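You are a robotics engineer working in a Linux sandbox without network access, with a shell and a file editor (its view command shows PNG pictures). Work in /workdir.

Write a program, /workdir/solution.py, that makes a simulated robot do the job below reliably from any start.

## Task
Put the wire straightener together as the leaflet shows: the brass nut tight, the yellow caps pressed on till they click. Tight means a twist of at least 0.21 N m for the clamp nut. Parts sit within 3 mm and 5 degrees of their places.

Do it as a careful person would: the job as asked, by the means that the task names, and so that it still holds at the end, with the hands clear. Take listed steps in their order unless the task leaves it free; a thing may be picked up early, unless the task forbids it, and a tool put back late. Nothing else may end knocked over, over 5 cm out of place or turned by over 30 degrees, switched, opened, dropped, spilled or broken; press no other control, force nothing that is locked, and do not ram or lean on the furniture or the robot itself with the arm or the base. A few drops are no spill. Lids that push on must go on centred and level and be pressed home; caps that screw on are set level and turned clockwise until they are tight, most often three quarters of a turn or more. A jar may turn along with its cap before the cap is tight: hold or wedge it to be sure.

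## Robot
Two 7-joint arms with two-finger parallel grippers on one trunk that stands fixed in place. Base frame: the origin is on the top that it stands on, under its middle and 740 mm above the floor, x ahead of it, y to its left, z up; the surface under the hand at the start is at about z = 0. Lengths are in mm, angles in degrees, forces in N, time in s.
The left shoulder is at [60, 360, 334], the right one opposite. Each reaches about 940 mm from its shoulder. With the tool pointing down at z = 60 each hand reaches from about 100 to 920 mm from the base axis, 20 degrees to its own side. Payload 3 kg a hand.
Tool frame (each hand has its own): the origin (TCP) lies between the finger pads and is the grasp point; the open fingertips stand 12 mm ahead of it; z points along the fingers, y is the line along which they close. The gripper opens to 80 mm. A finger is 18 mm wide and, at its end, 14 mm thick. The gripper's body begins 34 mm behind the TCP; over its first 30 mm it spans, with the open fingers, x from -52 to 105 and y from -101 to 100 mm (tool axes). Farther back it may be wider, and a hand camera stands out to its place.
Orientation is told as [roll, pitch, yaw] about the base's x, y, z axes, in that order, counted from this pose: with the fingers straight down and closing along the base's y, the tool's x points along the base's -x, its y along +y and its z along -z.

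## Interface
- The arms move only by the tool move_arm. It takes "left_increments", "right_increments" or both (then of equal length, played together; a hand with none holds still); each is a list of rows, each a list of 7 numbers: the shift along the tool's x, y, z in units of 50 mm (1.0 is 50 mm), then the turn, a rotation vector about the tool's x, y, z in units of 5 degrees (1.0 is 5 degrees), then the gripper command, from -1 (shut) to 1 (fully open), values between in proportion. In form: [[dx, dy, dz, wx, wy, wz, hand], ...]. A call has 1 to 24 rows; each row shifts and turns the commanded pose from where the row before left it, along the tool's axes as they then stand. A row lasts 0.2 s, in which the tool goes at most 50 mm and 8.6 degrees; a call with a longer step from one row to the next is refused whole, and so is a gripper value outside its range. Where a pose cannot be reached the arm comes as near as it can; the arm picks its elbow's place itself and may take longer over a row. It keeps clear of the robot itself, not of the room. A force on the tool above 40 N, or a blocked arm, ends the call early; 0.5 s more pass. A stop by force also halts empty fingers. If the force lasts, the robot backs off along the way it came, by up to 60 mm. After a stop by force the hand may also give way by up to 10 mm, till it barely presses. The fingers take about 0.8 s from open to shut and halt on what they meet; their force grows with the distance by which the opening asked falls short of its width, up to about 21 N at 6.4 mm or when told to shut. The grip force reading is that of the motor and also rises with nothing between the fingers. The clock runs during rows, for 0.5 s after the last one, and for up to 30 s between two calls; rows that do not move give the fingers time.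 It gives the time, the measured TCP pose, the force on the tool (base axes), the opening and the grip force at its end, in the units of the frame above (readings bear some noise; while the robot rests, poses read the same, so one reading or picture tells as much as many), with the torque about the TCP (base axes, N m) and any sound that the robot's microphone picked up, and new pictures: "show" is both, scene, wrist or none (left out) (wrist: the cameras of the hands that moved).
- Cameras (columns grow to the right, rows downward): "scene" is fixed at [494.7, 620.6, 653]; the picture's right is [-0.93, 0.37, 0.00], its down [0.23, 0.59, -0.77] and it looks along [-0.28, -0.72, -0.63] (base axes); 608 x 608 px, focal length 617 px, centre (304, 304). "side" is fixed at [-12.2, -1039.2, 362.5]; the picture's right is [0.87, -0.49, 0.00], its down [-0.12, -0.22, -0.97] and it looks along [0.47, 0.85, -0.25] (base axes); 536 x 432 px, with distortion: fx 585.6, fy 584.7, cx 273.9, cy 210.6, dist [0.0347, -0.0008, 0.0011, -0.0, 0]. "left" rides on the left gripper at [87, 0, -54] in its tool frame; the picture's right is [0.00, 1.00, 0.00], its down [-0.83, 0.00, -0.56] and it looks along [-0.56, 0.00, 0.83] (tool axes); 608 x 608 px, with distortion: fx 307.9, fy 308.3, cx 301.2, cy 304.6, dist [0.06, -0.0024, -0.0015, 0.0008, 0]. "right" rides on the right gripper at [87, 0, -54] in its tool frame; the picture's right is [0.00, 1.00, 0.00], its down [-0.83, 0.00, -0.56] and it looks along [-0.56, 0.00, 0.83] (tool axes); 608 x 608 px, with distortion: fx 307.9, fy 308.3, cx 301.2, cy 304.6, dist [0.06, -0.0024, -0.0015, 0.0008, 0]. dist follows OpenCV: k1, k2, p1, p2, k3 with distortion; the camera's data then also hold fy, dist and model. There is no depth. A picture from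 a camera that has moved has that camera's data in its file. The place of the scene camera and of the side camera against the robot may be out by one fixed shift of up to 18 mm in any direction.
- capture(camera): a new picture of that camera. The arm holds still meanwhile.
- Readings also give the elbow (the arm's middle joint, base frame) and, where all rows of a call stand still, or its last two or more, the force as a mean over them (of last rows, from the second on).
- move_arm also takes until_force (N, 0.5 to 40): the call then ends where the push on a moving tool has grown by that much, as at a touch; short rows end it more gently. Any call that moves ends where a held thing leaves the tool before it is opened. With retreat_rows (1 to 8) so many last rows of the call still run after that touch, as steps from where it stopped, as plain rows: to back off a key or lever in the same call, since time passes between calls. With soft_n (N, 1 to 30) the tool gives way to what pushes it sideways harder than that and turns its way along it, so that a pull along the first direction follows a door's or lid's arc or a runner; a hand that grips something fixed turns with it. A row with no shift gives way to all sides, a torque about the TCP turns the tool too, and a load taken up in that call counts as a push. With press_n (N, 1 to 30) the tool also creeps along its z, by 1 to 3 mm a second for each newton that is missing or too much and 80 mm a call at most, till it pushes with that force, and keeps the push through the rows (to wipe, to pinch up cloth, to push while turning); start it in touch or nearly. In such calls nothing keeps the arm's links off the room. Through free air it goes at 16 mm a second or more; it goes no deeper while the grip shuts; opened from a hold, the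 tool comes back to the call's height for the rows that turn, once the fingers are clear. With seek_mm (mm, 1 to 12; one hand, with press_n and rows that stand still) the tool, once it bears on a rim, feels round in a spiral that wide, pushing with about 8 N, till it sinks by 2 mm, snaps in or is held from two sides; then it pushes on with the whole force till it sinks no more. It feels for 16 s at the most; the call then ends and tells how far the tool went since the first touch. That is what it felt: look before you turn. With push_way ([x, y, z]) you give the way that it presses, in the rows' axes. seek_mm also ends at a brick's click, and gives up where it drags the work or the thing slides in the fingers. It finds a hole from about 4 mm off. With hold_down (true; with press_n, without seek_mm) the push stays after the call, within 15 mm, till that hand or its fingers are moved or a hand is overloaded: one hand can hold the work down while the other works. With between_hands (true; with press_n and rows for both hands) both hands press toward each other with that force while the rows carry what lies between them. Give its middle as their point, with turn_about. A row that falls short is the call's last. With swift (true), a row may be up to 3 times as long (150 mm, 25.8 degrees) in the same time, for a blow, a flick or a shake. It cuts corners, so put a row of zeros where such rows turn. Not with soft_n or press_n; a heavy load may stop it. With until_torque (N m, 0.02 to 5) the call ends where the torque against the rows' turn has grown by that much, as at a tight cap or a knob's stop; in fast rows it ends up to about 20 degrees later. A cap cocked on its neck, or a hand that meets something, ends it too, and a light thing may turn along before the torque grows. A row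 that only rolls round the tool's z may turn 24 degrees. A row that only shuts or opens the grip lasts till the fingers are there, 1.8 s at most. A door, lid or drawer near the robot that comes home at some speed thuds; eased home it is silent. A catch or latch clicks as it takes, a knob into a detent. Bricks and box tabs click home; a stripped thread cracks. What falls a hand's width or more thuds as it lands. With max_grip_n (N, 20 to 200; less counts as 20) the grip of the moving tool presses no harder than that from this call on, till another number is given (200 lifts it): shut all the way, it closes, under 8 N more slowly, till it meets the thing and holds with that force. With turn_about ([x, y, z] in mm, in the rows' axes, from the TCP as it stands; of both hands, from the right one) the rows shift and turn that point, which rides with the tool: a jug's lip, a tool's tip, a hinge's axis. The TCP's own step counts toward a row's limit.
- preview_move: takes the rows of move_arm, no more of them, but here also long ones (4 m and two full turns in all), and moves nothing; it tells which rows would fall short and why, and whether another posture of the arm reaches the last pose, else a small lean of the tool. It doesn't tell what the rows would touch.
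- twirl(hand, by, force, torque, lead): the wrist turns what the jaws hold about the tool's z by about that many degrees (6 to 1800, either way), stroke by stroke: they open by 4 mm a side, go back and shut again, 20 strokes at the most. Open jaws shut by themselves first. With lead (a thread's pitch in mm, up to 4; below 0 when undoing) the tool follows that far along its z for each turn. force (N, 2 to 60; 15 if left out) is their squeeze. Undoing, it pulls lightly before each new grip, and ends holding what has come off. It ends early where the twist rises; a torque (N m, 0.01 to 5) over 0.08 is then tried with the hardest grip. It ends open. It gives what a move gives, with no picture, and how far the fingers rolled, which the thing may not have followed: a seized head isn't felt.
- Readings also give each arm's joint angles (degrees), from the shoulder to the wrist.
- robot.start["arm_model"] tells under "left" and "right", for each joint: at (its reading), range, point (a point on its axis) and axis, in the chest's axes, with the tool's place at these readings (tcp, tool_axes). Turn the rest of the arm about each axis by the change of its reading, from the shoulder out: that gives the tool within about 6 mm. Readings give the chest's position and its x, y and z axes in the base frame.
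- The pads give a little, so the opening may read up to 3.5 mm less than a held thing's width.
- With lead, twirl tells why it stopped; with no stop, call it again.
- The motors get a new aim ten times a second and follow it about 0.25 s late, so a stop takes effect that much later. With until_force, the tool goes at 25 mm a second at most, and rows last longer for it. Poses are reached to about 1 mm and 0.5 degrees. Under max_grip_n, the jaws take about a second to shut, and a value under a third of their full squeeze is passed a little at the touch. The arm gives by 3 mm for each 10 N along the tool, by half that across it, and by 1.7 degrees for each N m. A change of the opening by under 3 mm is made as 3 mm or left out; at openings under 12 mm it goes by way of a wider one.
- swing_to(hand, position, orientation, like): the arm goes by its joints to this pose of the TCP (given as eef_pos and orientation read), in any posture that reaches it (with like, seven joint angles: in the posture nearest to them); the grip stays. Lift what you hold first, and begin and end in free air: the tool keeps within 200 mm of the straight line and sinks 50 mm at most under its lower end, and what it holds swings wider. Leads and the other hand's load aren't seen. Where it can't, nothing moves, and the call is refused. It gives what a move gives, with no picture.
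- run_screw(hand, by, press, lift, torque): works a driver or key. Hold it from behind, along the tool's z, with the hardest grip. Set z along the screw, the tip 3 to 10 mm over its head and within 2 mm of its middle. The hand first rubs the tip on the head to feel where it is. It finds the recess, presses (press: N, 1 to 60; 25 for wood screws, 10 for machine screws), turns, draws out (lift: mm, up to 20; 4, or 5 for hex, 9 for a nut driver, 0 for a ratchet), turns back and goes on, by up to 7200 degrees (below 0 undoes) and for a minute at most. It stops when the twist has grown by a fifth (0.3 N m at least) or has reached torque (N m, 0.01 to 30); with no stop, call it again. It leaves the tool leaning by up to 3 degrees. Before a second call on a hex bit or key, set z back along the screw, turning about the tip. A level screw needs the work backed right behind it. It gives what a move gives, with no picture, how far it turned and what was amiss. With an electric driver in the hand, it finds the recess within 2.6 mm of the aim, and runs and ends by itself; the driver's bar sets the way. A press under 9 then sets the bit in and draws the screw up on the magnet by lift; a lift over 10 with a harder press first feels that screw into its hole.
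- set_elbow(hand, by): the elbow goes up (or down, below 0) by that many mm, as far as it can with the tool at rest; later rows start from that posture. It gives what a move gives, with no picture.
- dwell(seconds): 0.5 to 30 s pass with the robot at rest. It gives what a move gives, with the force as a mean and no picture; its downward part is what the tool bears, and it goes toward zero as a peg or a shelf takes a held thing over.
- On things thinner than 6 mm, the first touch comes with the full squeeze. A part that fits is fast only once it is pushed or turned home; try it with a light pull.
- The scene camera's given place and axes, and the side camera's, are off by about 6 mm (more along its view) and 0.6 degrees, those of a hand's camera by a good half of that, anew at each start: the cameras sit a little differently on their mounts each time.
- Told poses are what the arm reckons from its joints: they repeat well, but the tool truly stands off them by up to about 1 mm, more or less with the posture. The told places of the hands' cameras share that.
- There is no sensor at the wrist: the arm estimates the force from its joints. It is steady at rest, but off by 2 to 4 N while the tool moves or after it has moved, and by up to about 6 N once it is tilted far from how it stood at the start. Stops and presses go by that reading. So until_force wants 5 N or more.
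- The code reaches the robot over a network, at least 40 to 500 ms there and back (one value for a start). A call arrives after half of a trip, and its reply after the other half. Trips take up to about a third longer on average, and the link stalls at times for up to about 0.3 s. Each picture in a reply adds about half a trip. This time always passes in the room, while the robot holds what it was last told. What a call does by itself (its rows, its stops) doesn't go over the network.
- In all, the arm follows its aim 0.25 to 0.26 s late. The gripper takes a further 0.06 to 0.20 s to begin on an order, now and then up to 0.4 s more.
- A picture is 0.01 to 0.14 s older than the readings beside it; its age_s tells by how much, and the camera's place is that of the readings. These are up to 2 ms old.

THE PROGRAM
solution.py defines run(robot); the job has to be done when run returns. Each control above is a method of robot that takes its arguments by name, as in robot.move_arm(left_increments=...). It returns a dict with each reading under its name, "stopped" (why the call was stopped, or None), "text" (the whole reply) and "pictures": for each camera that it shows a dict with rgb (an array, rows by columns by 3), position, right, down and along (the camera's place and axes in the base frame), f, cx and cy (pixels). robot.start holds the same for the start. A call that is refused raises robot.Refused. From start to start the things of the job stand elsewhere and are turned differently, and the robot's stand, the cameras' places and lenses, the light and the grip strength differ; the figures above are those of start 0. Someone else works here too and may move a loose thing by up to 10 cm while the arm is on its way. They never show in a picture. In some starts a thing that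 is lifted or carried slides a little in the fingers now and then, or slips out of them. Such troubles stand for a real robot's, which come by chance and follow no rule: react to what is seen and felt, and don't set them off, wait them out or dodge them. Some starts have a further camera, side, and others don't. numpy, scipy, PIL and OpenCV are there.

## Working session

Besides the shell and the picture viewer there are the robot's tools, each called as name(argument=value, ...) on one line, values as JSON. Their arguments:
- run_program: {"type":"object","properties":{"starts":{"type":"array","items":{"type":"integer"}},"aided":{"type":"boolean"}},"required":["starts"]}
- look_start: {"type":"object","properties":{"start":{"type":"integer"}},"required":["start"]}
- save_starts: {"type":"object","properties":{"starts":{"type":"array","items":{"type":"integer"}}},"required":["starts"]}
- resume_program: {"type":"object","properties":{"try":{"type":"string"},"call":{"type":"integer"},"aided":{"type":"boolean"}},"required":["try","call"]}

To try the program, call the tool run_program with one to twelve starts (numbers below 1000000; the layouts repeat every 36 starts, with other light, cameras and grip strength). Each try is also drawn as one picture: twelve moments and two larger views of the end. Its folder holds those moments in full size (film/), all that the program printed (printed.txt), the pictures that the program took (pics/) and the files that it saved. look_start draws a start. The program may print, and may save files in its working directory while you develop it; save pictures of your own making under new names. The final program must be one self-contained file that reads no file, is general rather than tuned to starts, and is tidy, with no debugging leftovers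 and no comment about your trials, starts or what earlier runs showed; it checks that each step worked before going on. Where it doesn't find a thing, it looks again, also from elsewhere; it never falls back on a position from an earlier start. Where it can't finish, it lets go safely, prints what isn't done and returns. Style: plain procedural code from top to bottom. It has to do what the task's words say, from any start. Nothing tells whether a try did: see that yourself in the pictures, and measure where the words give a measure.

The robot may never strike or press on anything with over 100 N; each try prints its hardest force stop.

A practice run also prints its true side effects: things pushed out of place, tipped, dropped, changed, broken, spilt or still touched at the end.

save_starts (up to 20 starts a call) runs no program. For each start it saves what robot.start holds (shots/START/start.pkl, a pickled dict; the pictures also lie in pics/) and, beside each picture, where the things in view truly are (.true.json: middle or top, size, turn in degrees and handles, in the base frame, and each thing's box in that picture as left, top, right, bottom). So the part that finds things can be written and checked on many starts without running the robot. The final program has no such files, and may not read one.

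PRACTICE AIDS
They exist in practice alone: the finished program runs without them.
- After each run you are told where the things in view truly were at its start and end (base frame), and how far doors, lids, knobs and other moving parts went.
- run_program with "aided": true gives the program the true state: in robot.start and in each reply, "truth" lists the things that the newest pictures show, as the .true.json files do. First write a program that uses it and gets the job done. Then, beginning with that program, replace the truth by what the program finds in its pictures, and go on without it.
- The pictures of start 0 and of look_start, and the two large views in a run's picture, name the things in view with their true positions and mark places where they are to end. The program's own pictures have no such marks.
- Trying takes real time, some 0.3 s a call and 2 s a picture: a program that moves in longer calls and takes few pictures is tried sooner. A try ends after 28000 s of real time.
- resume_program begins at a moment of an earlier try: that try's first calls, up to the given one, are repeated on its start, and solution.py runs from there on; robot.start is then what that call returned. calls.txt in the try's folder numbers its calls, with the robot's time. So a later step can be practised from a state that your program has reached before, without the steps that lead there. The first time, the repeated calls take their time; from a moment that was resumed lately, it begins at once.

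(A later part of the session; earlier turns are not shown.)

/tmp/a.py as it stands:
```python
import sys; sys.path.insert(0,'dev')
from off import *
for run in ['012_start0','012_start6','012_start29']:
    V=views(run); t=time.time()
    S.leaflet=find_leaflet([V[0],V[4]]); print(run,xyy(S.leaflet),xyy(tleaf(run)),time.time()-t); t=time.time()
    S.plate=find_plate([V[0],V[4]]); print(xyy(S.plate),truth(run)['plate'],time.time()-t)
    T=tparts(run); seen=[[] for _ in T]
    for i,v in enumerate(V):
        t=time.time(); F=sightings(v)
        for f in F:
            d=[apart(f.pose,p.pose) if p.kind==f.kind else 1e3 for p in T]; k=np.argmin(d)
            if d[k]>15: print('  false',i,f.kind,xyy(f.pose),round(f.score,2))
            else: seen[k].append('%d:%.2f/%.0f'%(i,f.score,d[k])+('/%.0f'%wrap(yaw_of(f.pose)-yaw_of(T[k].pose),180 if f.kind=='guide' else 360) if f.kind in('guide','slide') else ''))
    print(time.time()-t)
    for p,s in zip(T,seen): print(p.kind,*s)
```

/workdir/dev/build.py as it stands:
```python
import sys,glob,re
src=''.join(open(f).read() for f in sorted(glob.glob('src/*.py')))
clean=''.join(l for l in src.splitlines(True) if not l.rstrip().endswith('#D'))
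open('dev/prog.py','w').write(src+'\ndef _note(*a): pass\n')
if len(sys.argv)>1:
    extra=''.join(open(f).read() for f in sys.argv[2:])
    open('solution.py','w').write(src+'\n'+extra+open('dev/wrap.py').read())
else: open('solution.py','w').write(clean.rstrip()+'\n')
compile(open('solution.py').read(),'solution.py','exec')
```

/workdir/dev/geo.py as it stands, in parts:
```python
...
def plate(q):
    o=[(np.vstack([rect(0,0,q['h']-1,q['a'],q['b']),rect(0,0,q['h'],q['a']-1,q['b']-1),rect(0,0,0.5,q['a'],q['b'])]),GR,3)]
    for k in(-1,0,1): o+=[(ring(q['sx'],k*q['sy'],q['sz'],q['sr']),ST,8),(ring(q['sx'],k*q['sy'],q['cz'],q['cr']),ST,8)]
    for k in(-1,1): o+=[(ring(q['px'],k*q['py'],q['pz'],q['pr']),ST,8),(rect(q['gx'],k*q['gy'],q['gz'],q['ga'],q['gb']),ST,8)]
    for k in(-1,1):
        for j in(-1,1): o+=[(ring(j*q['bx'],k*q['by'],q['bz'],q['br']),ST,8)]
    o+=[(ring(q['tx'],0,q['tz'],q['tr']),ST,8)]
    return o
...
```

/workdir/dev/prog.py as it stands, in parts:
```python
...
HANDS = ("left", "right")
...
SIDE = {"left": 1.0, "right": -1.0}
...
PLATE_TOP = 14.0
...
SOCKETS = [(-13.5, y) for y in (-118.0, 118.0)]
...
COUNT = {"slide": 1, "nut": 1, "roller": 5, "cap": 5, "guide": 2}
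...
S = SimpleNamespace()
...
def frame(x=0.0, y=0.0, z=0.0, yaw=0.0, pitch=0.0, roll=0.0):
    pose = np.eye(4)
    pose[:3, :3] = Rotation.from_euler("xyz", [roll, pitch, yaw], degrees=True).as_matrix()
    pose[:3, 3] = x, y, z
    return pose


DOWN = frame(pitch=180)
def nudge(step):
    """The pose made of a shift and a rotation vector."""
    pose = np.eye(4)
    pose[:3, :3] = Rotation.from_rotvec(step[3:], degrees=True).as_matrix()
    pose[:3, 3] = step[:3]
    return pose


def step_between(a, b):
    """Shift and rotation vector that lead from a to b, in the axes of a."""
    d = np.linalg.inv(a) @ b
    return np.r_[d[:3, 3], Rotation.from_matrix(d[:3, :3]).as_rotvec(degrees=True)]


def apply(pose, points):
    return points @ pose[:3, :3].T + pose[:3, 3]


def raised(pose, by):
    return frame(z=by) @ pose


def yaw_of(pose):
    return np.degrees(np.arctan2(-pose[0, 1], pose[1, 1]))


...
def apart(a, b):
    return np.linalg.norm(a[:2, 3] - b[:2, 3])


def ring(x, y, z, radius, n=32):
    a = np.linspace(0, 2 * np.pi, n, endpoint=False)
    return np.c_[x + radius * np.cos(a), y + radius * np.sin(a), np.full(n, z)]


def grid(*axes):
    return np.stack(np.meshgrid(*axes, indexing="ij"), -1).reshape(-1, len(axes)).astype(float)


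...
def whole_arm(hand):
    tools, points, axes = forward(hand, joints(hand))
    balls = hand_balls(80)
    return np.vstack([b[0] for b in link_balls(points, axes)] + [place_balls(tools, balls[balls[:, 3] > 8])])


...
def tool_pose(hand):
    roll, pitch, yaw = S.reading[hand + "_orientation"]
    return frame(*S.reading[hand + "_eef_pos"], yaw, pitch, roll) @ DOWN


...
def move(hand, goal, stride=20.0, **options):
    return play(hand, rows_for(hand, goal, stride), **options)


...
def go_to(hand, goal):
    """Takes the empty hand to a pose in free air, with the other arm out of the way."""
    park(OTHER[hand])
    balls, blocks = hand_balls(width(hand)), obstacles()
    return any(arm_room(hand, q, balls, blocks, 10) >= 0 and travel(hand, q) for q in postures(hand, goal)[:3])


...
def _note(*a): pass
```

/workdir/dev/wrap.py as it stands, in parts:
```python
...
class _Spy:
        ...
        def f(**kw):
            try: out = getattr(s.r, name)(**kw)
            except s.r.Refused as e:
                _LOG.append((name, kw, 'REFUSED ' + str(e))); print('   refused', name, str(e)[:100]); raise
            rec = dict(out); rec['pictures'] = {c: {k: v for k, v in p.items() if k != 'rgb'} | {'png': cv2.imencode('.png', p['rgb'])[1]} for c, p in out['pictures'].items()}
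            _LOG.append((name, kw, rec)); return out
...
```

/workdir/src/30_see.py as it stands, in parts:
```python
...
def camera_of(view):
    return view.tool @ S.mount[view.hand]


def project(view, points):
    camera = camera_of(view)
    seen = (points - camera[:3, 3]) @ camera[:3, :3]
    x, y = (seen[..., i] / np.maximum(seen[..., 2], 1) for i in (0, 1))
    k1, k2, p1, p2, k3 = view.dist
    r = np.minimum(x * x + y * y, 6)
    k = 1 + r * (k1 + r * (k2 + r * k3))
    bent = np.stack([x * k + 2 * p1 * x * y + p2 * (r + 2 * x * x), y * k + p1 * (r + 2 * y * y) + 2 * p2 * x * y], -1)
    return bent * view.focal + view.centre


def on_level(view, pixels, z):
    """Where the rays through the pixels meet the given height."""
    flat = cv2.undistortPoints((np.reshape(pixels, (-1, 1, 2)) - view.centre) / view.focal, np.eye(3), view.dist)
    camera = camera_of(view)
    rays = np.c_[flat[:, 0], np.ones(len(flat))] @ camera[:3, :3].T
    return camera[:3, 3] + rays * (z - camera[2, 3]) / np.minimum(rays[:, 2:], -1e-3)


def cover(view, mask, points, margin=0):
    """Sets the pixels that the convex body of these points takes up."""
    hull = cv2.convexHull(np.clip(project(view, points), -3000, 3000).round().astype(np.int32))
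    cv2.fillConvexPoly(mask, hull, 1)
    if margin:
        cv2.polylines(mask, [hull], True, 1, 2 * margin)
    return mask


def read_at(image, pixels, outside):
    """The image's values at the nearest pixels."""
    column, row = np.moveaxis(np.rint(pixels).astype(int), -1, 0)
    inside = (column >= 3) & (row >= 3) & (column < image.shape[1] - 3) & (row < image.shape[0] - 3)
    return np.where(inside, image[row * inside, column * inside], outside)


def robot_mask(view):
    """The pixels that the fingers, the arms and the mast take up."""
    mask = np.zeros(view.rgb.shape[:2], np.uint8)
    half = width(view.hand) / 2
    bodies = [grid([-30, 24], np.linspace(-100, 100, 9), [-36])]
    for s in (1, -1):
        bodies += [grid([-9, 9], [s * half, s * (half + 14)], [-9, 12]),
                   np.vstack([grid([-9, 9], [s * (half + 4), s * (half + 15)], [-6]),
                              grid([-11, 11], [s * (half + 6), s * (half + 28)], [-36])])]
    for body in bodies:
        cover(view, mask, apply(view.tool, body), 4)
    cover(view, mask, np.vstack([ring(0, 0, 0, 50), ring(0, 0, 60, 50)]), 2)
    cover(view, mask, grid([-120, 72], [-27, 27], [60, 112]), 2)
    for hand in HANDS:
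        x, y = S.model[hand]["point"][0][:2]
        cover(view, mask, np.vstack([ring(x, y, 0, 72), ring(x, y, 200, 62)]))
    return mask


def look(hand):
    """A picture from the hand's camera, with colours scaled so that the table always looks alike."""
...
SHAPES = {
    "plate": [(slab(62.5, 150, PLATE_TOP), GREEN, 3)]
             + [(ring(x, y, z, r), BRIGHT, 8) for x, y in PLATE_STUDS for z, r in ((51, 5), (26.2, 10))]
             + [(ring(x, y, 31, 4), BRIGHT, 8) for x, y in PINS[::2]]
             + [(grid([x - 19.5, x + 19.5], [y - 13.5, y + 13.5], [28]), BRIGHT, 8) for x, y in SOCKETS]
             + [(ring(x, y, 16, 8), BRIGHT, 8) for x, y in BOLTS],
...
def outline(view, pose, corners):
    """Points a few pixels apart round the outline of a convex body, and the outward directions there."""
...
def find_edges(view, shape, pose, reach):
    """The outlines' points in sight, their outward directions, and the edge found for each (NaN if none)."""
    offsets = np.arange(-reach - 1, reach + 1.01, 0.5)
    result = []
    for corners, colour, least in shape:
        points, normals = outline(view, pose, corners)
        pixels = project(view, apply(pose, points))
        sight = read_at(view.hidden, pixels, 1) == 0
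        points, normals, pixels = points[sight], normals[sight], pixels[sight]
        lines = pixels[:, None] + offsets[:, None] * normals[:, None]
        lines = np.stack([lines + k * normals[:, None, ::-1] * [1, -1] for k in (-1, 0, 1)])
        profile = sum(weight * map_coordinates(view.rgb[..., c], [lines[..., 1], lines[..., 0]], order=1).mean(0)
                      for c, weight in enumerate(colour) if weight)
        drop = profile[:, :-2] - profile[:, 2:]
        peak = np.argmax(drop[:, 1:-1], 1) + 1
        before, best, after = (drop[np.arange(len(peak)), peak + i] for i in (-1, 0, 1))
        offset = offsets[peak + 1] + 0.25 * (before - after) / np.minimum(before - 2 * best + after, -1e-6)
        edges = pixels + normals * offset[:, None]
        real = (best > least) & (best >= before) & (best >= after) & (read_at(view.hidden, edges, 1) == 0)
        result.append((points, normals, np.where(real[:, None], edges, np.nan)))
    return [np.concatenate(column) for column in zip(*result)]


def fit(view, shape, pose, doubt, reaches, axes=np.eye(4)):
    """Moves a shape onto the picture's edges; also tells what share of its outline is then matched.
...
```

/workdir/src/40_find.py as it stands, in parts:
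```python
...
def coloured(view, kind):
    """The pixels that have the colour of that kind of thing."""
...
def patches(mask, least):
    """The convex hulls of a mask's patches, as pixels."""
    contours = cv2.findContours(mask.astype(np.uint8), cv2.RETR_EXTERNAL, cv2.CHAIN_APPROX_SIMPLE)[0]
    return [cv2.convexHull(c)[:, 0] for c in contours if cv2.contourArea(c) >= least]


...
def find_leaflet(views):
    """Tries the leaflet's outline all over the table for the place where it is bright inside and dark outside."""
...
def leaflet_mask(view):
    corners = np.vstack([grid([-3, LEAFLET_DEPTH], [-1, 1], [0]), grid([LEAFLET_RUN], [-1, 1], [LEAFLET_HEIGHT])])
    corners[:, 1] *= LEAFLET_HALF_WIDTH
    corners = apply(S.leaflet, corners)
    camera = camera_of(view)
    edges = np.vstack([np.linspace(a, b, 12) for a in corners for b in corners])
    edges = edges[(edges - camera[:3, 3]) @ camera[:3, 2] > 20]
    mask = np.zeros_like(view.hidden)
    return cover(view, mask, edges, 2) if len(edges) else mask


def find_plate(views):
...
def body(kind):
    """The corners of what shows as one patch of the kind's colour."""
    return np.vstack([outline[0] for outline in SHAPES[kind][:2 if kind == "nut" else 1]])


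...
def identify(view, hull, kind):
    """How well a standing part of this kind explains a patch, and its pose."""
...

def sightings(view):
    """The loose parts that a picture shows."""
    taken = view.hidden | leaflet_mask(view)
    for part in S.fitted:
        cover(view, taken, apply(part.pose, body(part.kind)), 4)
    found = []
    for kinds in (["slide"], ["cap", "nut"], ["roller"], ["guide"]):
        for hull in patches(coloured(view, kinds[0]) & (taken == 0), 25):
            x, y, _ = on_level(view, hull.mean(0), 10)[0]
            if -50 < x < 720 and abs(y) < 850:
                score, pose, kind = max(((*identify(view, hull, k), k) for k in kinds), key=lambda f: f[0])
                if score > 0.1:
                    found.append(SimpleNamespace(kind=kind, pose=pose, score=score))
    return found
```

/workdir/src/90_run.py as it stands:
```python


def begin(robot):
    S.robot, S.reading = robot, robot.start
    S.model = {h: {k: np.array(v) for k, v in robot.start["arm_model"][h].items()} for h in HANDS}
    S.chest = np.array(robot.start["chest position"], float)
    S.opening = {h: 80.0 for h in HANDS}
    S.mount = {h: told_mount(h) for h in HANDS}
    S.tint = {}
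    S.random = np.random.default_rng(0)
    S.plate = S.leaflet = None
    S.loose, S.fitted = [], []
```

```bash
cd /workdir; python3 - <<'E'
import re
s=open('src/30_see.py').read()
s=s.replace('''def project(view, points):''','''def depth(view, points):
    camera = camera_of(view)
    return (points - camera[:3, 3]) @ camera[:3, 2]


def project(view, points):''')
s=s.replace('''        cover(view, mask, np.vstack([ring(x, y, 0, 72), ring(x, y, 200, 62)]))
''','''        cover(view, mask, np.vstack([ring(x, y, 0, 74), ring(x - 100, y, 0, 96), ring(x, y, 200, 62)]))
        for *centre, radius in whole_arm(hand):
            if radius > 40 and depth(view, centre) > 1.7 * radius:
                cover(view, mask, centre + radius * np.vstack([np.roll(ring(0, 0, 0, 1, 8), i, 1) for i in range(3)]))
''')
s=s.replace('''    """Sets the pixels that the convex body of these points takes up."""
    hull = cv2.convexHull(np.clip(project(view, points), -3000, 3000).round().astype(np.int32))
    cv2.fillConvexPoly(mask, hull, 1)
    if margin:
        cv2.polylines(mask, [hull], True, 1, 2 * margin)
    return mask
''','''    """Sets the pixels that the convex body of these points takes up."""
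    ahead = depth(view, points) > 15
    if ahead.any():
        hull = cv2.convexHull(project(view, points[ahead]).round().astype(np.int32))
        cv2.fillConvexPoly(mask, hull, 1)
        if margin:
            cv2.polylines(mask, [hull], True, 1, 2 * margin)
    return mask
''')
s=s.replace('''    result = []
    for corners, colour, least in shape:
        points, normals = outline(view, pose, corners)
        pixels = project(view, apply(pose, points))
        sight = read_at(view.hidden, pixels, 1) == 0
''','''    result = [(np.zeros((0, 3)), np.zeros((0, 2)), np.zeros((0, 2)))]
    shape = [entry for entry in shape if depth(view, apply(pose, entry[0])).min() > 15]
    filled = {colour: np.zeros_like(view.hidden) for _, colour, _ in shape}
    for corners, colour, _ in shape:
        cover(view, filled[colour], apply(pose, corners))
    for corners, colour, least in shape:
        points, normals = outline(view, pose, corners)
        pixels = project(view, apply(pose, points))
        sight = (read_at(view.hidden, pixels, 1) == 0) & (read_at(filled[colour], pixels + 2 * normals, 0) == 0)
''')
open('src/30_see.py','w').write(s)
s=open('src/40_find.py').read()
s=s.replace('''    camera = camera_of(view)
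    edges = np.vstack([np.linspace(a, b, 12) for a in corners for b in corners])
    edges = edges[(edges - camera[:3, 3]) @ camera[:3, 2] > 20]
    mask = np.zeros_like(view.hidden)
    return cover(view, mask, edges, 2) if len(edges) else mask
''','''    edges = np.vstack([np.linspace(a, b, 12) for a in corners for b in corners])
    return cover(view, np.zeros_like(view.hidden), edges, 2)
''')
i=s.index('def sightings')
s=s[:i]+'''def out_of_sight(view):
    """The pixels in which no loose part can show."""
    taken = view.hidden | leaflet_mask(view)
    taken[[0, -1]] = taken[:, [0, -1]] = 1
    for part in S.fitted:
        cover(view, taken, apply(part.pose, body(part.kind)), 4)
    for x, y in SOCKETS:
        cover(view, taken, apply(S.plate, grid([x - 19, x + 19], [y - 13, y + 13], [PLATE_TOP, 28])), 1)
    return taken


def sightings(view, taken):
    """The loose parts that a picture shows whole."""
    rim = cv2.dilate(taken, np.ones((3, 3), np.uint8))
    found = []
    for kinds in (["slide"], ["cap", "nut"], ["roller"], ["guide"]):
        for hull in patches(coloured(view, kinds[0]) & (taken == 0), 25):
            x, y, _ = on_level(view, hull.mean(0), 10)[0]
            if -50 < x < 720 and abs(y) < 850 and not rim[hull[:, 1], hull[:, 0]].any():
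                score, pose, kind = max(((*identify(view, hull, k), k) for k in kinds), key=lambda f: f[0])
                if score > 0.45 and all(apart(pose, other.pose) > 20 for other in found):
                    found.append(SimpleNamespace(kind=kind, pose=pose, score=score))
    return found


def missing(kind):
    """How many parts of the kind are neither fitted nor in a hand nor known to lie about."""
    return COUNT[kind] - sum(part.kind == kind for part in S.loose + S.fitted + S.held)


def take_stock(view):
    """Brings the list of loose parts up to date with a picture."""
    taken = out_of_sight(view)
    seen = sightings(view, taken)
    for part in list(S.loose):
        twin = next((s for s in seen if apart(s.pose, part.pose) < 18), None)
        if twin:
            seen = [s for s in seen if s is not twin]
            if twin.score > (0.45 if twin.kind == part.kind else part.score):
                vars(part).update(vars(twin))
            continue
        place = cover(view, np.zeros_like(taken), apply(part.pose, body(part.kind))) > 0
        if place.any() and not taken[place].any() and coloured(view, part.kind)[place].mean() < 0.1:
            S.loose = [p for p in S.loose if p is not part]
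    for part in seen:
        S.loose.append(part)
        if missing(part.kind) < 0:
            doubtful = min((p for p in S.loose if p.kind == part.kind), key=lambda p: p.score)
            S.loose = [p for p in S.loose if p is not doubtful]
'''
open('src/40_find.py','w').write(s)
s=open('src/90_run.py').read()
s=s.replace("S.loose, S.fitted = [], []","S.loose, S.held, S.fitted = [], [], []")
open('src/90_run.py','w').write(s)
E
cat > src/50_survey.py <<'E'


# ---------------------------------------------------------------- surveying

# Poses of the left tool as x, y, z, yaw and pitch; the right one's are mirrored.
OVERVIEWS = [(340, 200, 520, -15, 10), (330, 60, 480, 0, 5), (330, 380, 480, -10, 5)]
SWEEP = [(430, 130, 350, 0, 34), (430, 450, 350, 0, 34)]
WIDER_SWEEP = [(500, 380, 350, 0, 10), (330, 40, 330, 0, 40), (520, 80, 400, 0, 25), (380, 560, 330, 40, 25),
               (400, 250, 250, -90, 25), (400, 250, 250, 90, 25)]


def look_from(hand, x, y, z, yaw, pitch):
    side = SIDE[hand]
    return look(hand) if go_to(hand, frame(x, side * y, z, side * yaw, pitch) @ DOWN) else None


def calibration(views):
    """The camera's true seat on the hand, and the plate's pose, that agree best with all these pictures."""
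    hand = views[0].hand
    marks = grid([-50, 50], [-120, 0, 120], [PLATE_TOP, 45])
    seen = []
    for view in views:
        pose, share = fit(view, SHAPES["plate"], S.plate, [6, 6, 6, 1, 1, 1], [14, 9, 5, 3, 2])
        print('   cal', hand, round(share, 2), step_between(S.plate, pose).round(1)) #D
        if share > 0.4:
            seen.append((view, project(view, apply(pose, marks))))
    mount = S.mount[hand]

    def misses(step):
        S.mount[hand] = mount @ nudge(step[:6])
        points = apply(S.plate @ nudge(step[6:]), marks)
        height = S.plate[2, 3] + step[8]
        return np.r_[np.ravel([project(view, points) - pixels for view, pixels in seen]) / 2,
                     step[:6] / [3, 3, 3, 0.4, 0.4, 0.4], step[6:] / [9, 9, 9, 0.2, 0.2, 2], height]

    step = least_squares(misses, np.zeros(12)).x
    print('   mount', step[:6].round(2), 'plate', (S.plate @ nudge(step[6:]))[:3, 3].round(1), step[9:].round(2), 'rms', round(2 * misses(step)[:-13].std(), 2)) #D
    S.mount[hand], S.plate = mount @ nudge(step[:6]), S.plate @ nudge(step[6:])
    return len(seen) >= 3


def calibrate(hand):
    """Looks at the plate with the hand turned and tilted in several ways."""
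    views = []
    side = SIDE[hand]
    for yaw, tilt in ((-80, 25), (-80, 0), (0, 0), (0, -25), (80, 0), (80, 25)):
        for height, aside in ((160, 0), (220, 0), (220, -70), (300, -70)):
            middle = frame(*S.plate[:3, 3]) @ frame(0, side * aside, PLATE_TOP, roll=side * tilt)
            if go_to(hand, middle @ frame(z=height, yaw=side * yaw) @ DOWN):
                views.append(look(hand))
                break
    return len(views) >= 3 and calibration(views)


def sweep(hand, poses, done=lambda: False):
    for pose in poses:
        if done():
            break
        view = look_from(hand, *pose)
        if view:
            take_stock(view)


def survey():
    """Finds the leaflet, the plate and the parts; returns what is amiss, if anything."""
    for hand in HANDS:
        move(hand, raised(tool_pose(hand), max(0, 400 - tool_pose(hand)[2, 3])), 40)
    views = []
    for pose in OVERVIEWS:
        views += filter(None, [look_from(hand, *pose) for hand in HANDS])
        S.leaflet = find_leaflet(views)
        S.plate = None if S.leaflet is None else find_plate(views)
        if S.plate is not None:
            break
    else:
        return "the leaflet and the plate were not both found"
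    for hand in HANDS[::-1]:
        if not calibrate(hand):
            return "the plate could not be measured"
        for view in views:
            if view.hand == hand:
                take_stock(view)
        sweep(hand, SWEEP)
    S.leaflet = next(pose for pose in (find_leaflet(views), S.leaflet) if pose is not None)
    for hand in HANDS:
        sweep(hand, WIDER_SWEEP, lambda: not any(map(missing, COUNT)))
    return None
E
cat > dev/t1.py <<'E'
def run(robot):
    begin(robot)
    print(survey())
    print('leaflet',S.leaflet[:2,3].round(),round(yaw_of(S.leaflet),1),'plate',S.plate[:3,3].round(1),round(yaw_of(S.plate),2),{k:missing(k) for k in COUNT if missing(k)})
    _note('state',{k:getattr(S,k) for k in ('leaflet','plate','loose','mount','tint')})
E
python3 dev/build.py dbg dev/t1.py; sed -i 's/F=sightings(v)/F=sightings(v,out_of_sight(v))/' /tmp/a.py; python3 /tmp/a.py | grep -v '^roller'
```

```text
012_start0 [ 526.4 -136.3    0.    -1.3] [ 519.5 -138.3    0.    -1. ] 1.5600082874298096
[ 322.6 -100.4    2.     0.1] (313.4584655761719, -114.1798095703125, 0.6227569580078125) 0.33965396881103516
0.34453439712524414
slide 0:0.58/5/-0 4:0.90/2/-0 5:0.98/1/-0 6:0.95/2/-0 7:0.94/0/-0
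guide 0:0.72/6/6 3:0.70/4/-4 4:0.77/1/3 5:0.86/2/3
guide 0:0.61/7/-0 1:0.69/5/-2 2:0.72/4/-3 3:0.83/5/-0 4:0.81/2/9 5:0.85/2/0
nut 4:0.79/4 6:0.79/2 7:0.76/2
cap 0:0.88/6 4:0.95/1 5:0.62/1 6:0.91/0
cap 4:0.76/2 5:0.96/2 6:0.96/1
cap 0:0.79/4 4:0.94/2 5:0.82/2 6:0.94/1 7:0.94/1
cap 4:0.91/2 5:0.94/2 6:0.96/1 7:0.90/1
cap 0:0.81/6 1:0.85/7 4:0.94/1 5:0.63/1 6:0.85/0
012_start6 [467.8  40.5   0.    4.2] [466.7  41.3   0.    4. ] 1.524488925933838
[272.   99.9   0.6  -0.1] (274.61529541015625, 101.22061157226562, -0.5405101776123047) 0.32950758934020996
0.08915543556213379
slide 4:0.86/6/0 5:0.78/3/0 6:0.78/6/0
guide 0:0.63/1/4 1:0.73/2/-1
guide 0:0.64/0/4 4:0.58/7/-14 5:0.63/7/5
nut 0:0.68/2 1:0.81/3 4:0.73/6 5:0.88/5 6:0.73/7 7:0.71/9
cap 0:0.69/0 1:0.91/1 2:0.75/4 4:0.76/11 5:0.63/12
cap 0:0.59/1 1:0.62/1 4:0.49/7 5:0.50/7
cap 0:0.56/1 1:0.60/2 4:0.46/6 5:0.62/5
cap 0:0.76/0 1:0.75/2 2:0.84/4 4:0.67/10 5:0.56/10
cap 0:0.54/0 1:0.90/4 4:0.68/9 5:0.77/8
012_start29 [479.8 206.1   0.    2.2] [486.6 207.6   0.    2. ] 1.2029078006744385
[272.5 198.1  -4.1   0.1] (260.1419219970703, 184.03268432617188, 1.6365814208984375) 0.3023707866668701
0.08252620697021484
slide 0:0.70/0/-0 1:0.72/2/-0 4:0.86/10/-1 5:0.87/10/-0
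guide 0:0.71/5/5
guide 0:0.75/4/1 1:0.74/4/3 2:0.67/1/1
nut 0:0.69/1 1:0.84/0 4:0.75/11 5:0.84/13
cap 0:0.87/0 1:0.96/2 4:0.80/9 5:0.80/7
cap 0:0.82/2 1:0.92/3 2:0.84/2 3:0.76/2 4:0.45/8 5:0.70/8
cap 0:0.70/2 1:0.66/1 2:0.58/4 4:0.58/9 5:0.80/10
cap 0:0.83/1 1:0.96/3 4:0.93/9 5:0.93/8 6:0.79/8 7:0.95/9
cap 0:0.86/1 1:0.88/3 4:0.92/9 5:0.94/8 6:0.82/8 7:0.91/9
```

run_program(starts=[0,1,2,3,4,5])

```text
start 0: the program ran to its end; ended at 133 s after 94 calls; force stops 0; side effects: none; picture: runs/013_start0/film.png
truly, at the start (base frame, mm): roller slide middle [430.0, -232.0, 19.0], turned 74.0 degrees; grooved roller middle [537.0, 161.0, 8.0], turned 81.0 degrees; grooved roller middle [331.0, 87.0, 8.0], turned 162.0 degrees; grooved roller middle [193.0, 83.0, 8.0], turned 0.0 degrees; grooved roller middle [422.0, -111.0, 8.0], turned -137.0 degrees; grooved roller middle [100.0, 224.0, 8.0], turned 165.0 degrees; wire guide middle [473.0, 61.0, 17.0], turned 113.0 degrees; wire guide middle [416.0, 129.0, 17.0], turned -56.0 degrees; clamp nut middle [539.0, -542.0, 18.0], turned 120.0 degrees; stud cap middle [255.0, -291.0, 8.0], turned 123.0 degrees; stud cap middle [254.0, -469.0, 8.0], turned -88.0 degrees; stud cap middle [402.0, -352.0, 8.0], turned -22.0 degrees; stud cap middle [335.0, -403.0, 8.0], turned 162.0 degrees; stud cap middle [218.0, -191.0, 8.0], turned 41.0 degrees; leaflet middle [616.0, -140.0, 133.0], turned -91.0 degrees
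truly, at the end (base frame, mm): roller slide middle [430.0, -232.0, 19.0], turned 74.0 degrees; grooved roller middle [537.0, 161.0, 8.0], turned 81.0 degrees; grooved roller middle [331.0, 87.0, 8.0], turned 162.0 degrees; grooved roller middle [193.0, 83.0, 8.0], turned 0.0 degrees; grooved roller middle [422.0, -111.0, 8.0], turned -137.0 degrees; grooved roller middle [100.0, 224.0, 8.0], turned 165.0 degrees; wire guide middle [473.0, 61.0, 17.0], turned 113.0 degrees; wire guide middle [416.0, 129.0, 17.0], turned -56.0 degrees; clamp nut middle [539.0, -542.0, 18.0], turned 120.0 degrees; stud cap middle [255.0, -291.0, 8.0], turned 123.0 degrees; stud cap middle [254.0, -469.0, 8.0], turned -88.0 degrees; stud cap middle [402.0, -352.0, 8.0], turned -22.0 degrees; stud cap middle [335.0, -403.0, 8.0], turned 162.0 degrees; stud cap middle [218.0, -191.0, 8.0], turned 41.0 degrees
   cal right 0.83 [-0.1 -0.4  0.7  0.2 -0.  -0.1]
   cal right 0.79 [-0.2 -1.5  0.2  0.2 -0.2 -0. ]
   cal right 0.68 [-1.1  0.1  0.  -0.1 -0.3 -0.2]
   cal right 0.72 [-0.8 -0.3  0.1 -0.  -0.2 -0.3]
   cal right 0.79 [ 0.2  1.4  0.  -0.3  0.  -0.1]
   cal right 0.75 [-0.3  1.8 -0.6 -0.4  0.2 -0.1]
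   mount [-0.05  1.17  2.27  0.22  0.01 -0.08] plate [ 323.  -100.2    0.4] [-0.07  0.02 -0.05] rms 0.35
   cal left 0.82 [ 0.9 -2.  -1.5 -0.3 -0.2 -0.5]
   cal left 0.8 [ 1.4 -2.3 -0.7 -0.3 -0.4 -0.4]
   cal left 0.74 [ 2.3  1.1 -0.7  0.4 -0.3 -0.4]
   cal left 0.75 [ 2.4  1.1 -0.8  0.4 -0.4 -0.1]
   cal left 0.81 [-1.   3.5 -0.7  0.6  0.2 -0.3]
   cal left 0.69 [-1.1  3.3  0.8  0.6  0.4 -0.2]
   mount [-0.22 -0.55 -1.51  0.4  -0.15 -0.18] plate [322.5 -99.9   0. ] [ 0.07  0.01 -0.31] rms 0.25
None
leaflet [ 520. -136.] -1.1 plate [322.5 -99.9   0. ] -0.07 {}
real 131 s, cpu 10 s

start 1: the program ran to its end; ended at 137 s after 87 calls; force stops 0; side effects: none; picture: runs/013_start1/film.png
truly, at the start (base frame, mm): roller slide middle [169.0, -156.0, 19.0], turned 131.0 degrees; grooved roller middle [302.0, 392.0, 8.0], turned -3.0 degrees; grooved roller middle [391.0, 434.0, 8.0], turned -64.0 degrees; grooved roller middle [384.0, 242.0, 8.0], turned 54.0 degrees; grooved roller middle [405.0, 39.0, 8.0], turned -94.0 degrees; grooved roller middle [57.0, 134.0, 8.0], turned 111.0 degrees; wire guide middle [229.0, 346.0, 17.0], turned 168.0 degrees; wire guide middle [211.0, 138.0, 17.0], turned 16.0 degrees; clamp nut middle [260.0, -407.0, 18.0], turned 98.0 degrees; stud cap middle [593.0, -196.0, 8.0], turned 66.0 degrees; stud cap middle [191.0, -21.0, 8.0], turned -164.0 degrees; stud cap middle [446.0, -246.0, 8.0], turned 101.0 degrees; stud cap middle [418.0, -90.0, 8.0], turned 7.0 degrees; stud cap middle [233.0, 60.0, 8.0], turned 158.0 degrees; leaflet middle [573.0, 134.0, 133.0], turned -89.0 degrees
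truly, at the end (base frame, mm): roller slide middle [169.0, -156.0, 19.0], turned 131.0 degrees; grooved roller middle [302.0, 392.0, 8.0], turned -3.0 degrees; grooved roller middle [391.0, 434.0, 8.0], turned -64.0 degrees; grooved roller middle [384.0, 242.0, 8.0], turned 54.0 degrees; grooved roller middle [405.0, 39.0, 8.0], turned -94.0 degrees; grooved roller middle [57.0, 134.0, 8.0], turned 111.0 degrees; wire guide middle [229.0, 346.0, 17.0], turned 168.0 degrees; wire guide middle [211.0, 138.0, 17.0], turned 16.0 degrees; clamp nut middle [260.0, -407.0, 18.0], turned 98.0 degrees; stud cap middle [593.0, -196.0, 8.0], turned 66.0 degrees; stud cap middle [191.0, -21.0, 8.0], turned -164.0 degrees; stud cap middle [446.0, -246.0, 8.0], turned 101.0 degrees; stud cap middle [418.0, -90.0, 8.0], turned 7.0 degrees; stud cap middle [233.0, 60.0, 8.0], turned 158.0 degrees; leaflet middle [573.0, 134.0, 133.0], turned -89.0 degrees
   cal right 0.8 [-2.3 -2.1  3.3 -0.1  0.1 -0.4]
   cal right 0.79 [-2.7 -1.6  2.6  0.1  0.2 -0.5]
   cal right 0.71 [-2.8  3.   2.5  0.1  0.1 -0.7]
   cal right 0.72 [-2.8  3.5  3.7  0.2  0.1 -0.5]
   cal right 0.84 [ 1.2  3.8  2.3 -0.2 -0.1 -0.4]
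   cal right 0.78 [ 1.6  3.5  1.6 -0.1  0.1 -0.5]
   mount [-1.69  3.16  0.7   0.04 -0.07 -0.04] plate [3.226e+02 4.990e+01 2.000e-01] [-0.05  0.05 -0.49] rms 0.48
   cal left 0.79 [-0.1  1.7 -4.  -0.2 -0.1  0.7]
   cal left 0.86 [-0.7  0.2 -5.   0.   0.3  0.6]
   cal left 0.73 [ 0.3 -0.3 -5.2 -0.2 -0.   0.6]
   cal left 0.77 [-0.1 -2.6 -4.8 -0.3  0.2  0.4]
   cal left 0.82 [ 0.1 -0.4 -4.2 -0.1 -0.2  0.5]
   cal left 0.72 [-0.2  1.9 -4.4  0.  -0.3  0.4]
   mount [-0.41  2.44 -3.81 -0.06  0.08  0.29] plate [3.224e+02 4.970e+01 1.000e-01] [-0.    0.01  0.34] rms 0.51
None
leaflet [479. 133.] 0.8 plate [3.224e+02 4.970e+01 1.000e-01] 0.33 {}
real 127 s, cpu 9 s

start 2: the program ran to its end; ended at 123 s after 87 calls; force stops 0; side effects: none; picture: runs/013_start2/film.png
truly, at the start (base frame, mm): roller slide middle [276.0, -403.0, 19.0], turned -33.0 degrees; grooved roller middle [301.0, 245.0, 8.0], turned -139.0 degrees; grooved roller middle [259.0, 448.0, 8.0], turned 167.0 degrees; grooved roller middle [457.0, 359.0, 8.0], turned -23.0 degrees; grooved roller middle [449.0, 221.0, 8.0], turned -158.0 degrees; grooved roller middle [213.0, 162.0, 8.0], turned -70.0 degrees; wire guide middle [419.0, 494.0, 17.0], turned 115.0 degrees; wire guide middle [265.0, 386.0, 17.0], turned 105.0 degrees; clamp nut middle [243.0, -151.0, 18.0], turned -87.0 degrees; stud cap middle [160.0, -247.0, 8.0], turned 150.0 degrees; stud cap middle [423.0, -97.0, 8.0], turned -64.0 degrees; stud cap middle [434.0, -179.0, 8.0], turned -74.0 degrees; stud cap middle [264.0, -279.0, 8.0], turned -8.0 degrees; stud cap middle [211.0, -25.0, 8.0], turned -141.0 degrees; leaflet middle [643.0, 128.0, 133.0], turned -90.0 degrees
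truly, at the end (base frame, mm): roller slide middle [276.0, -403.0, 19.0], turned -33.0 degrees; grooved roller middle [301.0, 245.0, 8.0], turned -139.0 degrees; grooved roller middle [259.0, 448.0, 8.0], turned 167.0 degrees; grooved roller middle [457.0, 359.0, 8.0], turned -23.0 degrees; grooved roller middle [449.0, 221.0, 8.0], turned -158.0 degrees; grooved roller middle [213.0, 162.0, 8.0], turned -70.0 degrees; wire guide middle [419.0, 494.0, 17.0], turned 115.0 degrees; wire guide middle [265.0, 386.0, 17.0], turned 105.0 degrees; clamp nut middle [243.0, -151.0, 18.0], turned -87.0 degrees; stud cap middle [160.0, -247.0, 8.0], turned 150.0 degrees; stud cap middle [423.0, -97.0, 8.0], turned -64.0 degrees; stud cap middle [434.0, -179.0, 8.0], turned -74.0 degrees; stud cap middle [264.0, -279.0, 8.0], turned -8.0 degrees; stud cap middle [211.0, -25.0, 8.0], turned -141.0 degrees
   cal right 0.8 [-4.5  2.1 -1.2 -0.   0.4  0.1]
   cal right 0.77 [-4.3  4.2 -1.1 -0.1  0.3  0.1]
   cal right 0.69 [-0.1  6.3 -1.1  0.2  0.2  0. ]
   cal right 0.71 [-0.3  8.5  1.3  0.4  0.   0.1]
   cal right 0.81 [ 1.7  2.8 -1.2  0.1 -0.2  0.2]
   cal right 0.79 [ 1.7  0.4 -0.2 -0.   0.   0.1]
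   mount [-2.12  2.19 -5.05 -0.04 -0.23 -0.11] plate [3.226e+02 5.000e+01 2.000e-01] [-0.    0.05  0.1 ] rms 0.4
   cal left 0.77 [-1.8 -1.5 -5.3  0.1  0.  -0.1]
   cal left 0.84 [-1.5 -3.7 -4.3 -0.1  0.1 -0.2]
   cal left 0.73 [ 3.6 -2.2 -4.5 -0.1 -0.1 -0. ]
   cal left 0.75 [ 3.6 -3.7 -3.2 -0.1  0.1 -0.1]
   cal left 0.79 [ 2.2  3.  -4.2 -0.1  0.1 -0.1]
   cal left 0.69 [ 2.3  4.5 -2.8  0.   0.  -0.1]
   mount [ 1.68 -0.62 -5.38 -0.03  0.07  0.08] plate [3.224e+02 5.000e+01 1.000e-01] [ 0.03  0.02 -0.15] rms 0.32
None
leaflet [548. 126.] 0.3 plate [3.224e+02 5.000e+01 1.000e-01] -0.02 {}
real 126 s, cpu 10 s

start 3: the program ran to its end; ended at 142 s after 94 calls; force stops 0; side effects: none; picture: runs/013_start3/film.png
truly, at the start (base frame, mm): roller slide middle [164.0, -87.0, 19.0], turned 171.0 degrees; grooved roller middle [356.0, 41.0, 8.0], turned 49.0 degrees; grooved roller middle [185.0, 243.0, 8.0], turned -100.0 degrees; grooved roller middle [426.0, 281.0, 8.0], turned 121.0 degrees; grooved roller middle [374.0, 395.0, 8.0], turned 86.0 degrees; grooved roller middle [394.0, 152.0, 8.0], turned 41.0 degrees; wire guide middle [238.0, 318.0, 17.0], turned -66.0 degrees; wire guide middle [152.0, 106.0, 17.0], turned -118.0 degrees; clamp nut middle [328.0, -65.0, 18.0], turned -145.0 degrees; stud cap middle [131.0, -235.0, 8.0], turned -101.0 degrees; stud cap middle [154.0, -4.0, 8.0], turned -168.0 degrees; stud cap middle [394.0, -298.0, 8.0], turned -104.0 degrees; stud cap middle [322.0, -303.0, 8.0], turned 71.0 degrees; stud cap middle [329.0, -236.0, 8.0], turned 118.0 degrees; leaflet middle [579.0, -27.0, 133.0], turned -85.0 degrees; leaflet middle [871.0, 100.0, 133.0], turned 90.0 degrees
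truly, at the end (base frame, mm): roller slide middle [164.0, -87.0, 19.0], turned 171.0 degrees; grooved roller middle [356.0, 41.0, 8.0], turned 49.0 degrees; grooved roller middle [185.0, 243.0, 8.0], turned -100.0 degrees; grooved roller middle [426.0, 281.0, 8.0], turned 121.0 degrees; grooved roller middle [374.0, 395.0, 8.0], turned 86.0 degrees; grooved roller middle [394.0, 152.0, 8.0], turned 41.0 degrees; wire guide middle [238.0, 318.0, 17.0], turned -66.0 degrees; wire guide middle [152.0, 106.0, 17.0], turned -118.0 degrees; clamp nut middle [328.0, -65.0, 18.0], turned -145.0 degrees; stud cap middle [131.0, -235.0, 8.0], turned -101.0 degrees; stud cap middle [154.0, -4.0, 8.0], turned -168.0 degrees; stud cap middle [394.0, -298.0, 8.0], turned -104.0 degrees; stud cap middle [322.0, -303.0, 8.0], turned 71.0 degrees; stud cap middle [329.0, -236.0, 8.0], turned 118.0 degrees
   cal right 0.8 [-4.8 -1.1  3.4 -0.2 -0.1 -0.2]
   cal right 0.82 [-5.   0.3  6.1  0.1  0.1 -0.1]
   cal right 0.69 [-0.8 -2.1  5.8  0.1 -0.  -0.2]
   cal right 0.67 [-1.2 -2.1  6.7  0.2  0.3  0. ]
   cal right 0.81 [-1.7 -6.7  5.8 -0.1 -0.2  0. ]
   cal right 0.71 [-3.1 -6.   7.1  0.1  0.2  0. ]
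   mount [-0.56 -2.42 -2.15  0.03 -0.13 -0.3 ] plate [272.5 100.2   0.5] [-0.09  0.03  0.14] rms 0.64
   refused swing_to it found no way there; nothing moved
   cal left 0.78 [ 2.6  0.  -5.  -0.1 -0.2 -0.2]
   cal left 0.76 [ 2.7 -2.4 -5.4 -0.1 -0.4 -0.1]
   cal left 0.71 [ 2.4  2.  -5.2  0.4 -0.2 -0.2]
   cal left 0.67 [ 2.1 -1.3 -5.4  0.  -0.1  0.1]
   cal left 0.77 [-1.4  2.3 -5.6  0.3  0.1 -0. ]
   cal left 0.66 [-2.   4.  -3.5  0.4  0.3  0.1]
   mount [-1.51  2.13 -5.43  0.24 -0.13 -0.07] plate [272.5  99.7   0.6] [ 0.1   0.   -0.09] rms 0.48
None
leaflet [484. -37.] 4.8 plate [272.5  99.7   0.6] -0.16 {}
real 139 s, cpu 9 s

start 4: the program ran to its end; ended at 162 s after 106 calls; force stops 0; side effects: none; picture: runs/013_start4/film.png
truly, at the start (base frame, mm): roller slide middle [298.0, -389.0, 19.0], turned -111.0 degrees; grooved roller middle [230.0, 86.0, 8.0], turned -128.0 degrees; grooved roller middle [424.0, 58.0, 8.0], turned -19.0 degrees; grooved roller middle [174.0, 245.0, 8.0], turned 139.0 degrees; grooved roller middle [370.0, 130.0, 8.0], turned 164.0 degrees; grooved roller middle [511.0, 188.0, 8.0], turned -68.0 degrees; wire guide middle [363.0, 40.0, 17.0], turned -130.0 degrees; wire guide middle [272.0, 218.0, 17.0], turned 144.0 degrees; clamp nut middle [482.0, -544.0, 18.0], turned -136.0 degrees; stud cap middle [172.0, -168.0, 8.0], turned -26.0 degrees; stud cap middle [466.0, -412.0, 8.0], turned -26.0 degrees; stud cap middle [171.0, -217.0, 8.0], turned 24.0 degrees; stud cap middle [404.0, -142.0, 8.0], turned 80.0 degrees; stud cap middle [443.0, -92.0, 8.0], turned 151.0 degrees; leaflet middle [612.0, -132.0, 133.0], turned -89.0 degrees
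truly, at the end (base frame, mm): roller slide middle [298.0, -389.0, 19.0], turned -111.0 degrees; grooved roller middle [230.0, 86.0, 8.0], turned -128.0 degrees; grooved roller middle [424.0, 58.0, 8.0], turned -19.0 degrees; grooved roller middle [174.0, 245.0, 8.0], turned 139.0 degrees; grooved roller middle [370.0, 130.0, 8.0], turned 164.0 degrees; grooved roller middle [511.0, 188.0, 8.0], turned -68.0 degrees; wire guide middle [363.0, 40.0, 17.0], turned -130.0 degrees; wire guide middle [272.0, 218.0, 17.0], turned 144.0 degrees; clamp nut middle [482.0, -544.0, 18.0], turned -136.0 degrees; stud cap middle [172.0, -168.0, 8.0], turned -26.0 degrees; stud cap middle [466.0, -412.0, 8.0], turned -26.0 degrees; stud cap middle [171.0, -217.0, 8.0], turned 24.0 degrees; stud cap middle [404.0, -142.0, 8.0], turned 80.0 degrees; stud cap middle [443.0, -92.0, 8.0], turned 151.0 degrees
   cal right 0.79 [ 0.5  4.4  0.1 -0.   0.1  0.1]
   cal right 0.83 [ 0.2  4.2 -0.3  0.1  0.1  0.1]
   cal right 0.76 [-0.2  5.  -0.5 -0.   0.   0.1]
   cal right 0.72 [-0.1  5.1 -0.   0.  -0.   0.1]
   cal right 0.87 [ 0.4  5.9 -0.1 -0.2  0.2  0. ]
   cal right 0.79 [ 0.3  5.7 -0.3 -0.1  0.4  0. ]
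   mount [-0.21  0.76  0.48  0.03  0.03  0.05] plate [ 3.223e+02 -1.500e+02  2.000e-01] [-0.    0.05  0.05] rms 0.22
   cal left 0.8 [-4.4  0.8  0.1 -0.1 -0.1 -0. ]
   cal left 0.81 [-4.3  1.  -0.1 -0.1 -0.   0. ]
   cal left 0.7 [-1.3 -4.1 -0.3  0.  -0.   0.1]
   cal left 0.69 [-1.1 -3.5  1.9  0.   0.1  0.1]
   cal left 0.8 [ 3.8 -2.2 -0.2  0.2  0.1  0.1]
   cal left 0.67 [ 3.  -1.9 -1.1  0.1  0.2  0.1]
   mount [3.85 1.3  0.95 0.04 0.01 0.13] plate [ 322.3 -149.9    0. ] [ 0.06  0.03 -0.07] rms 0.47
None
leaflet [ 516. -131.] 1.1 plate [ 322.3 -149.9    0. ] 0.24 {}
real 146 s, cpu 9 s

start 5: the program ran to its end; ended at 134 s after 87 calls; force stops 0; side effects: none; picture: runs/013_start5/film.png
truly, at the start (base frame, mm): roller slide middle [593.0, -213.0, 19.0], turned 122.0 degrees; grooved roller middle [117.0, 193.0, 8.0], turned 176.0 degrees; grooved roller middle [360.0, 397.0, 8.0], turned 165.0 degrees; grooved roller middle [342.0, 247.0, 8.0], turned 1.0 degrees; grooved roller middle [419.0, 121.0, 8.0], turned 62.0 degrees; grooved roller middle [416.0, 55.0, 8.0], turned -81.0 degrees; wire guide middle [197.0, 161.0, 17.0], turned 160.0 degrees; wire guide middle [286.0, 327.0, 17.0], turned 106.0 degrees; clamp nut middle [226.0, -58.0, 18.0], turned 149.0 degrees; stud cap middle [105.0, -177.0, 8.0], turned 144.0 degrees; stud cap middle [245.0, -308.0, 8.0], turned -148.0 degrees; stud cap middle [389.0, -425.0, 8.0], turned 166.0 degrees; stud cap middle [319.0, -207.0, 8.0], turned -154.0 degrees; stud cap middle [410.0, -33.0, 8.0], turned -27.0 degrees; leaflet middle [606.0, 92.0, 133.0], turned -79.0 degrees
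truly, at the end (base frame, mm): roller slide middle [593.0, -213.0, 19.0], turned 122.0 degrees; grooved roller middle [117.0, 193.0, 8.0], turned 176.0 degrees; grooved roller middle [360.0, 397.0, 8.0], turned 165.0 degrees; grooved roller middle [342.0, 247.0, 8.0], turned 1.0 degrees; grooved roller middle [419.0, 121.0, 8.0], turned 62.0 degrees; grooved roller middle [416.0, 55.0, 8.0], turned -81.0 degrees; wire guide middle [197.0, 161.0, 17.0], turned 160.0 degrees; wire guide middle [286.0, 327.0, 17.0], turned 106.0 degrees; clamp nut middle [226.0, -58.0, 18.0], turned 149.0 degrees; stud cap middle [105.0, -177.0, 8.0], turned 144.0 degrees; stud cap middle [245.0, -308.0, 8.0], turned -148.0 degrees; stud cap middle [389.0, -425.0, 8.0], turned 166.0 degrees; stud cap middle [319.0, -207.0, 8.0], turned -154.0 degrees; stud cap middle [410.0, -33.0, 8.0], turned -27.0 degrees
   cal right 0.75 [ 2.   4.2 -1.8 -0.   0.3  0.3]
   cal right 0.75 [ 2.5  4.2 -0.8  0.1  0.1  0.3]
   cal right 0.68 [ 3.3  1.8 -1.   0.1  0.1  0.1]
   cal right 0.69 [ 3.6  1.6 -1.1  0.1  0.1  0.2]
   cal right 0.76 [ 1.3 -0.  -1.4 -0.1  0.1  0.5]
   cal right 0.72 [ 1.   0.8 -0.1 -0.1  0.2  0.5]
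   mount [ 1.13 -1.55 -0.55  0.13 -0.12 -0.15] plate [3.222e+02 4.980e+01 2.000e-01] [-0.05  0.08  0.42] rms 0.39
   cal left 0.78 [-0.5  0.4  0.7  0.3  0.4 -0.3]
   cal left 0.84 [-0.4  0.7  0.4  0.2  0.5 -0.4]
   cal left 0.72 [ 0.  -0.3  0.4 -0.2  0.1 -0.3]
   cal left 0.69 [-0.3 -0.2  0.8 -0.4  0.2 -0.6]
   cal left 0.79 [ 0.2 -0.8  0.9 -0.2 -0.  -0.5]
   cal left 0.6 [ 0.2 -0.3  0.  -0.2 -0.1 -0.5]
   mount [-0.54 -0.57  0.2  -0.24  0.17  0.16] plate [322.3  49.8   0.7] [-0.01  0.03 -0.45] rms 0.39
None
leaflet [514.  73.] 10.3 plate [322.3  49.8   0.7] -0.23 {}
real 130 s, cpu 10 s
```

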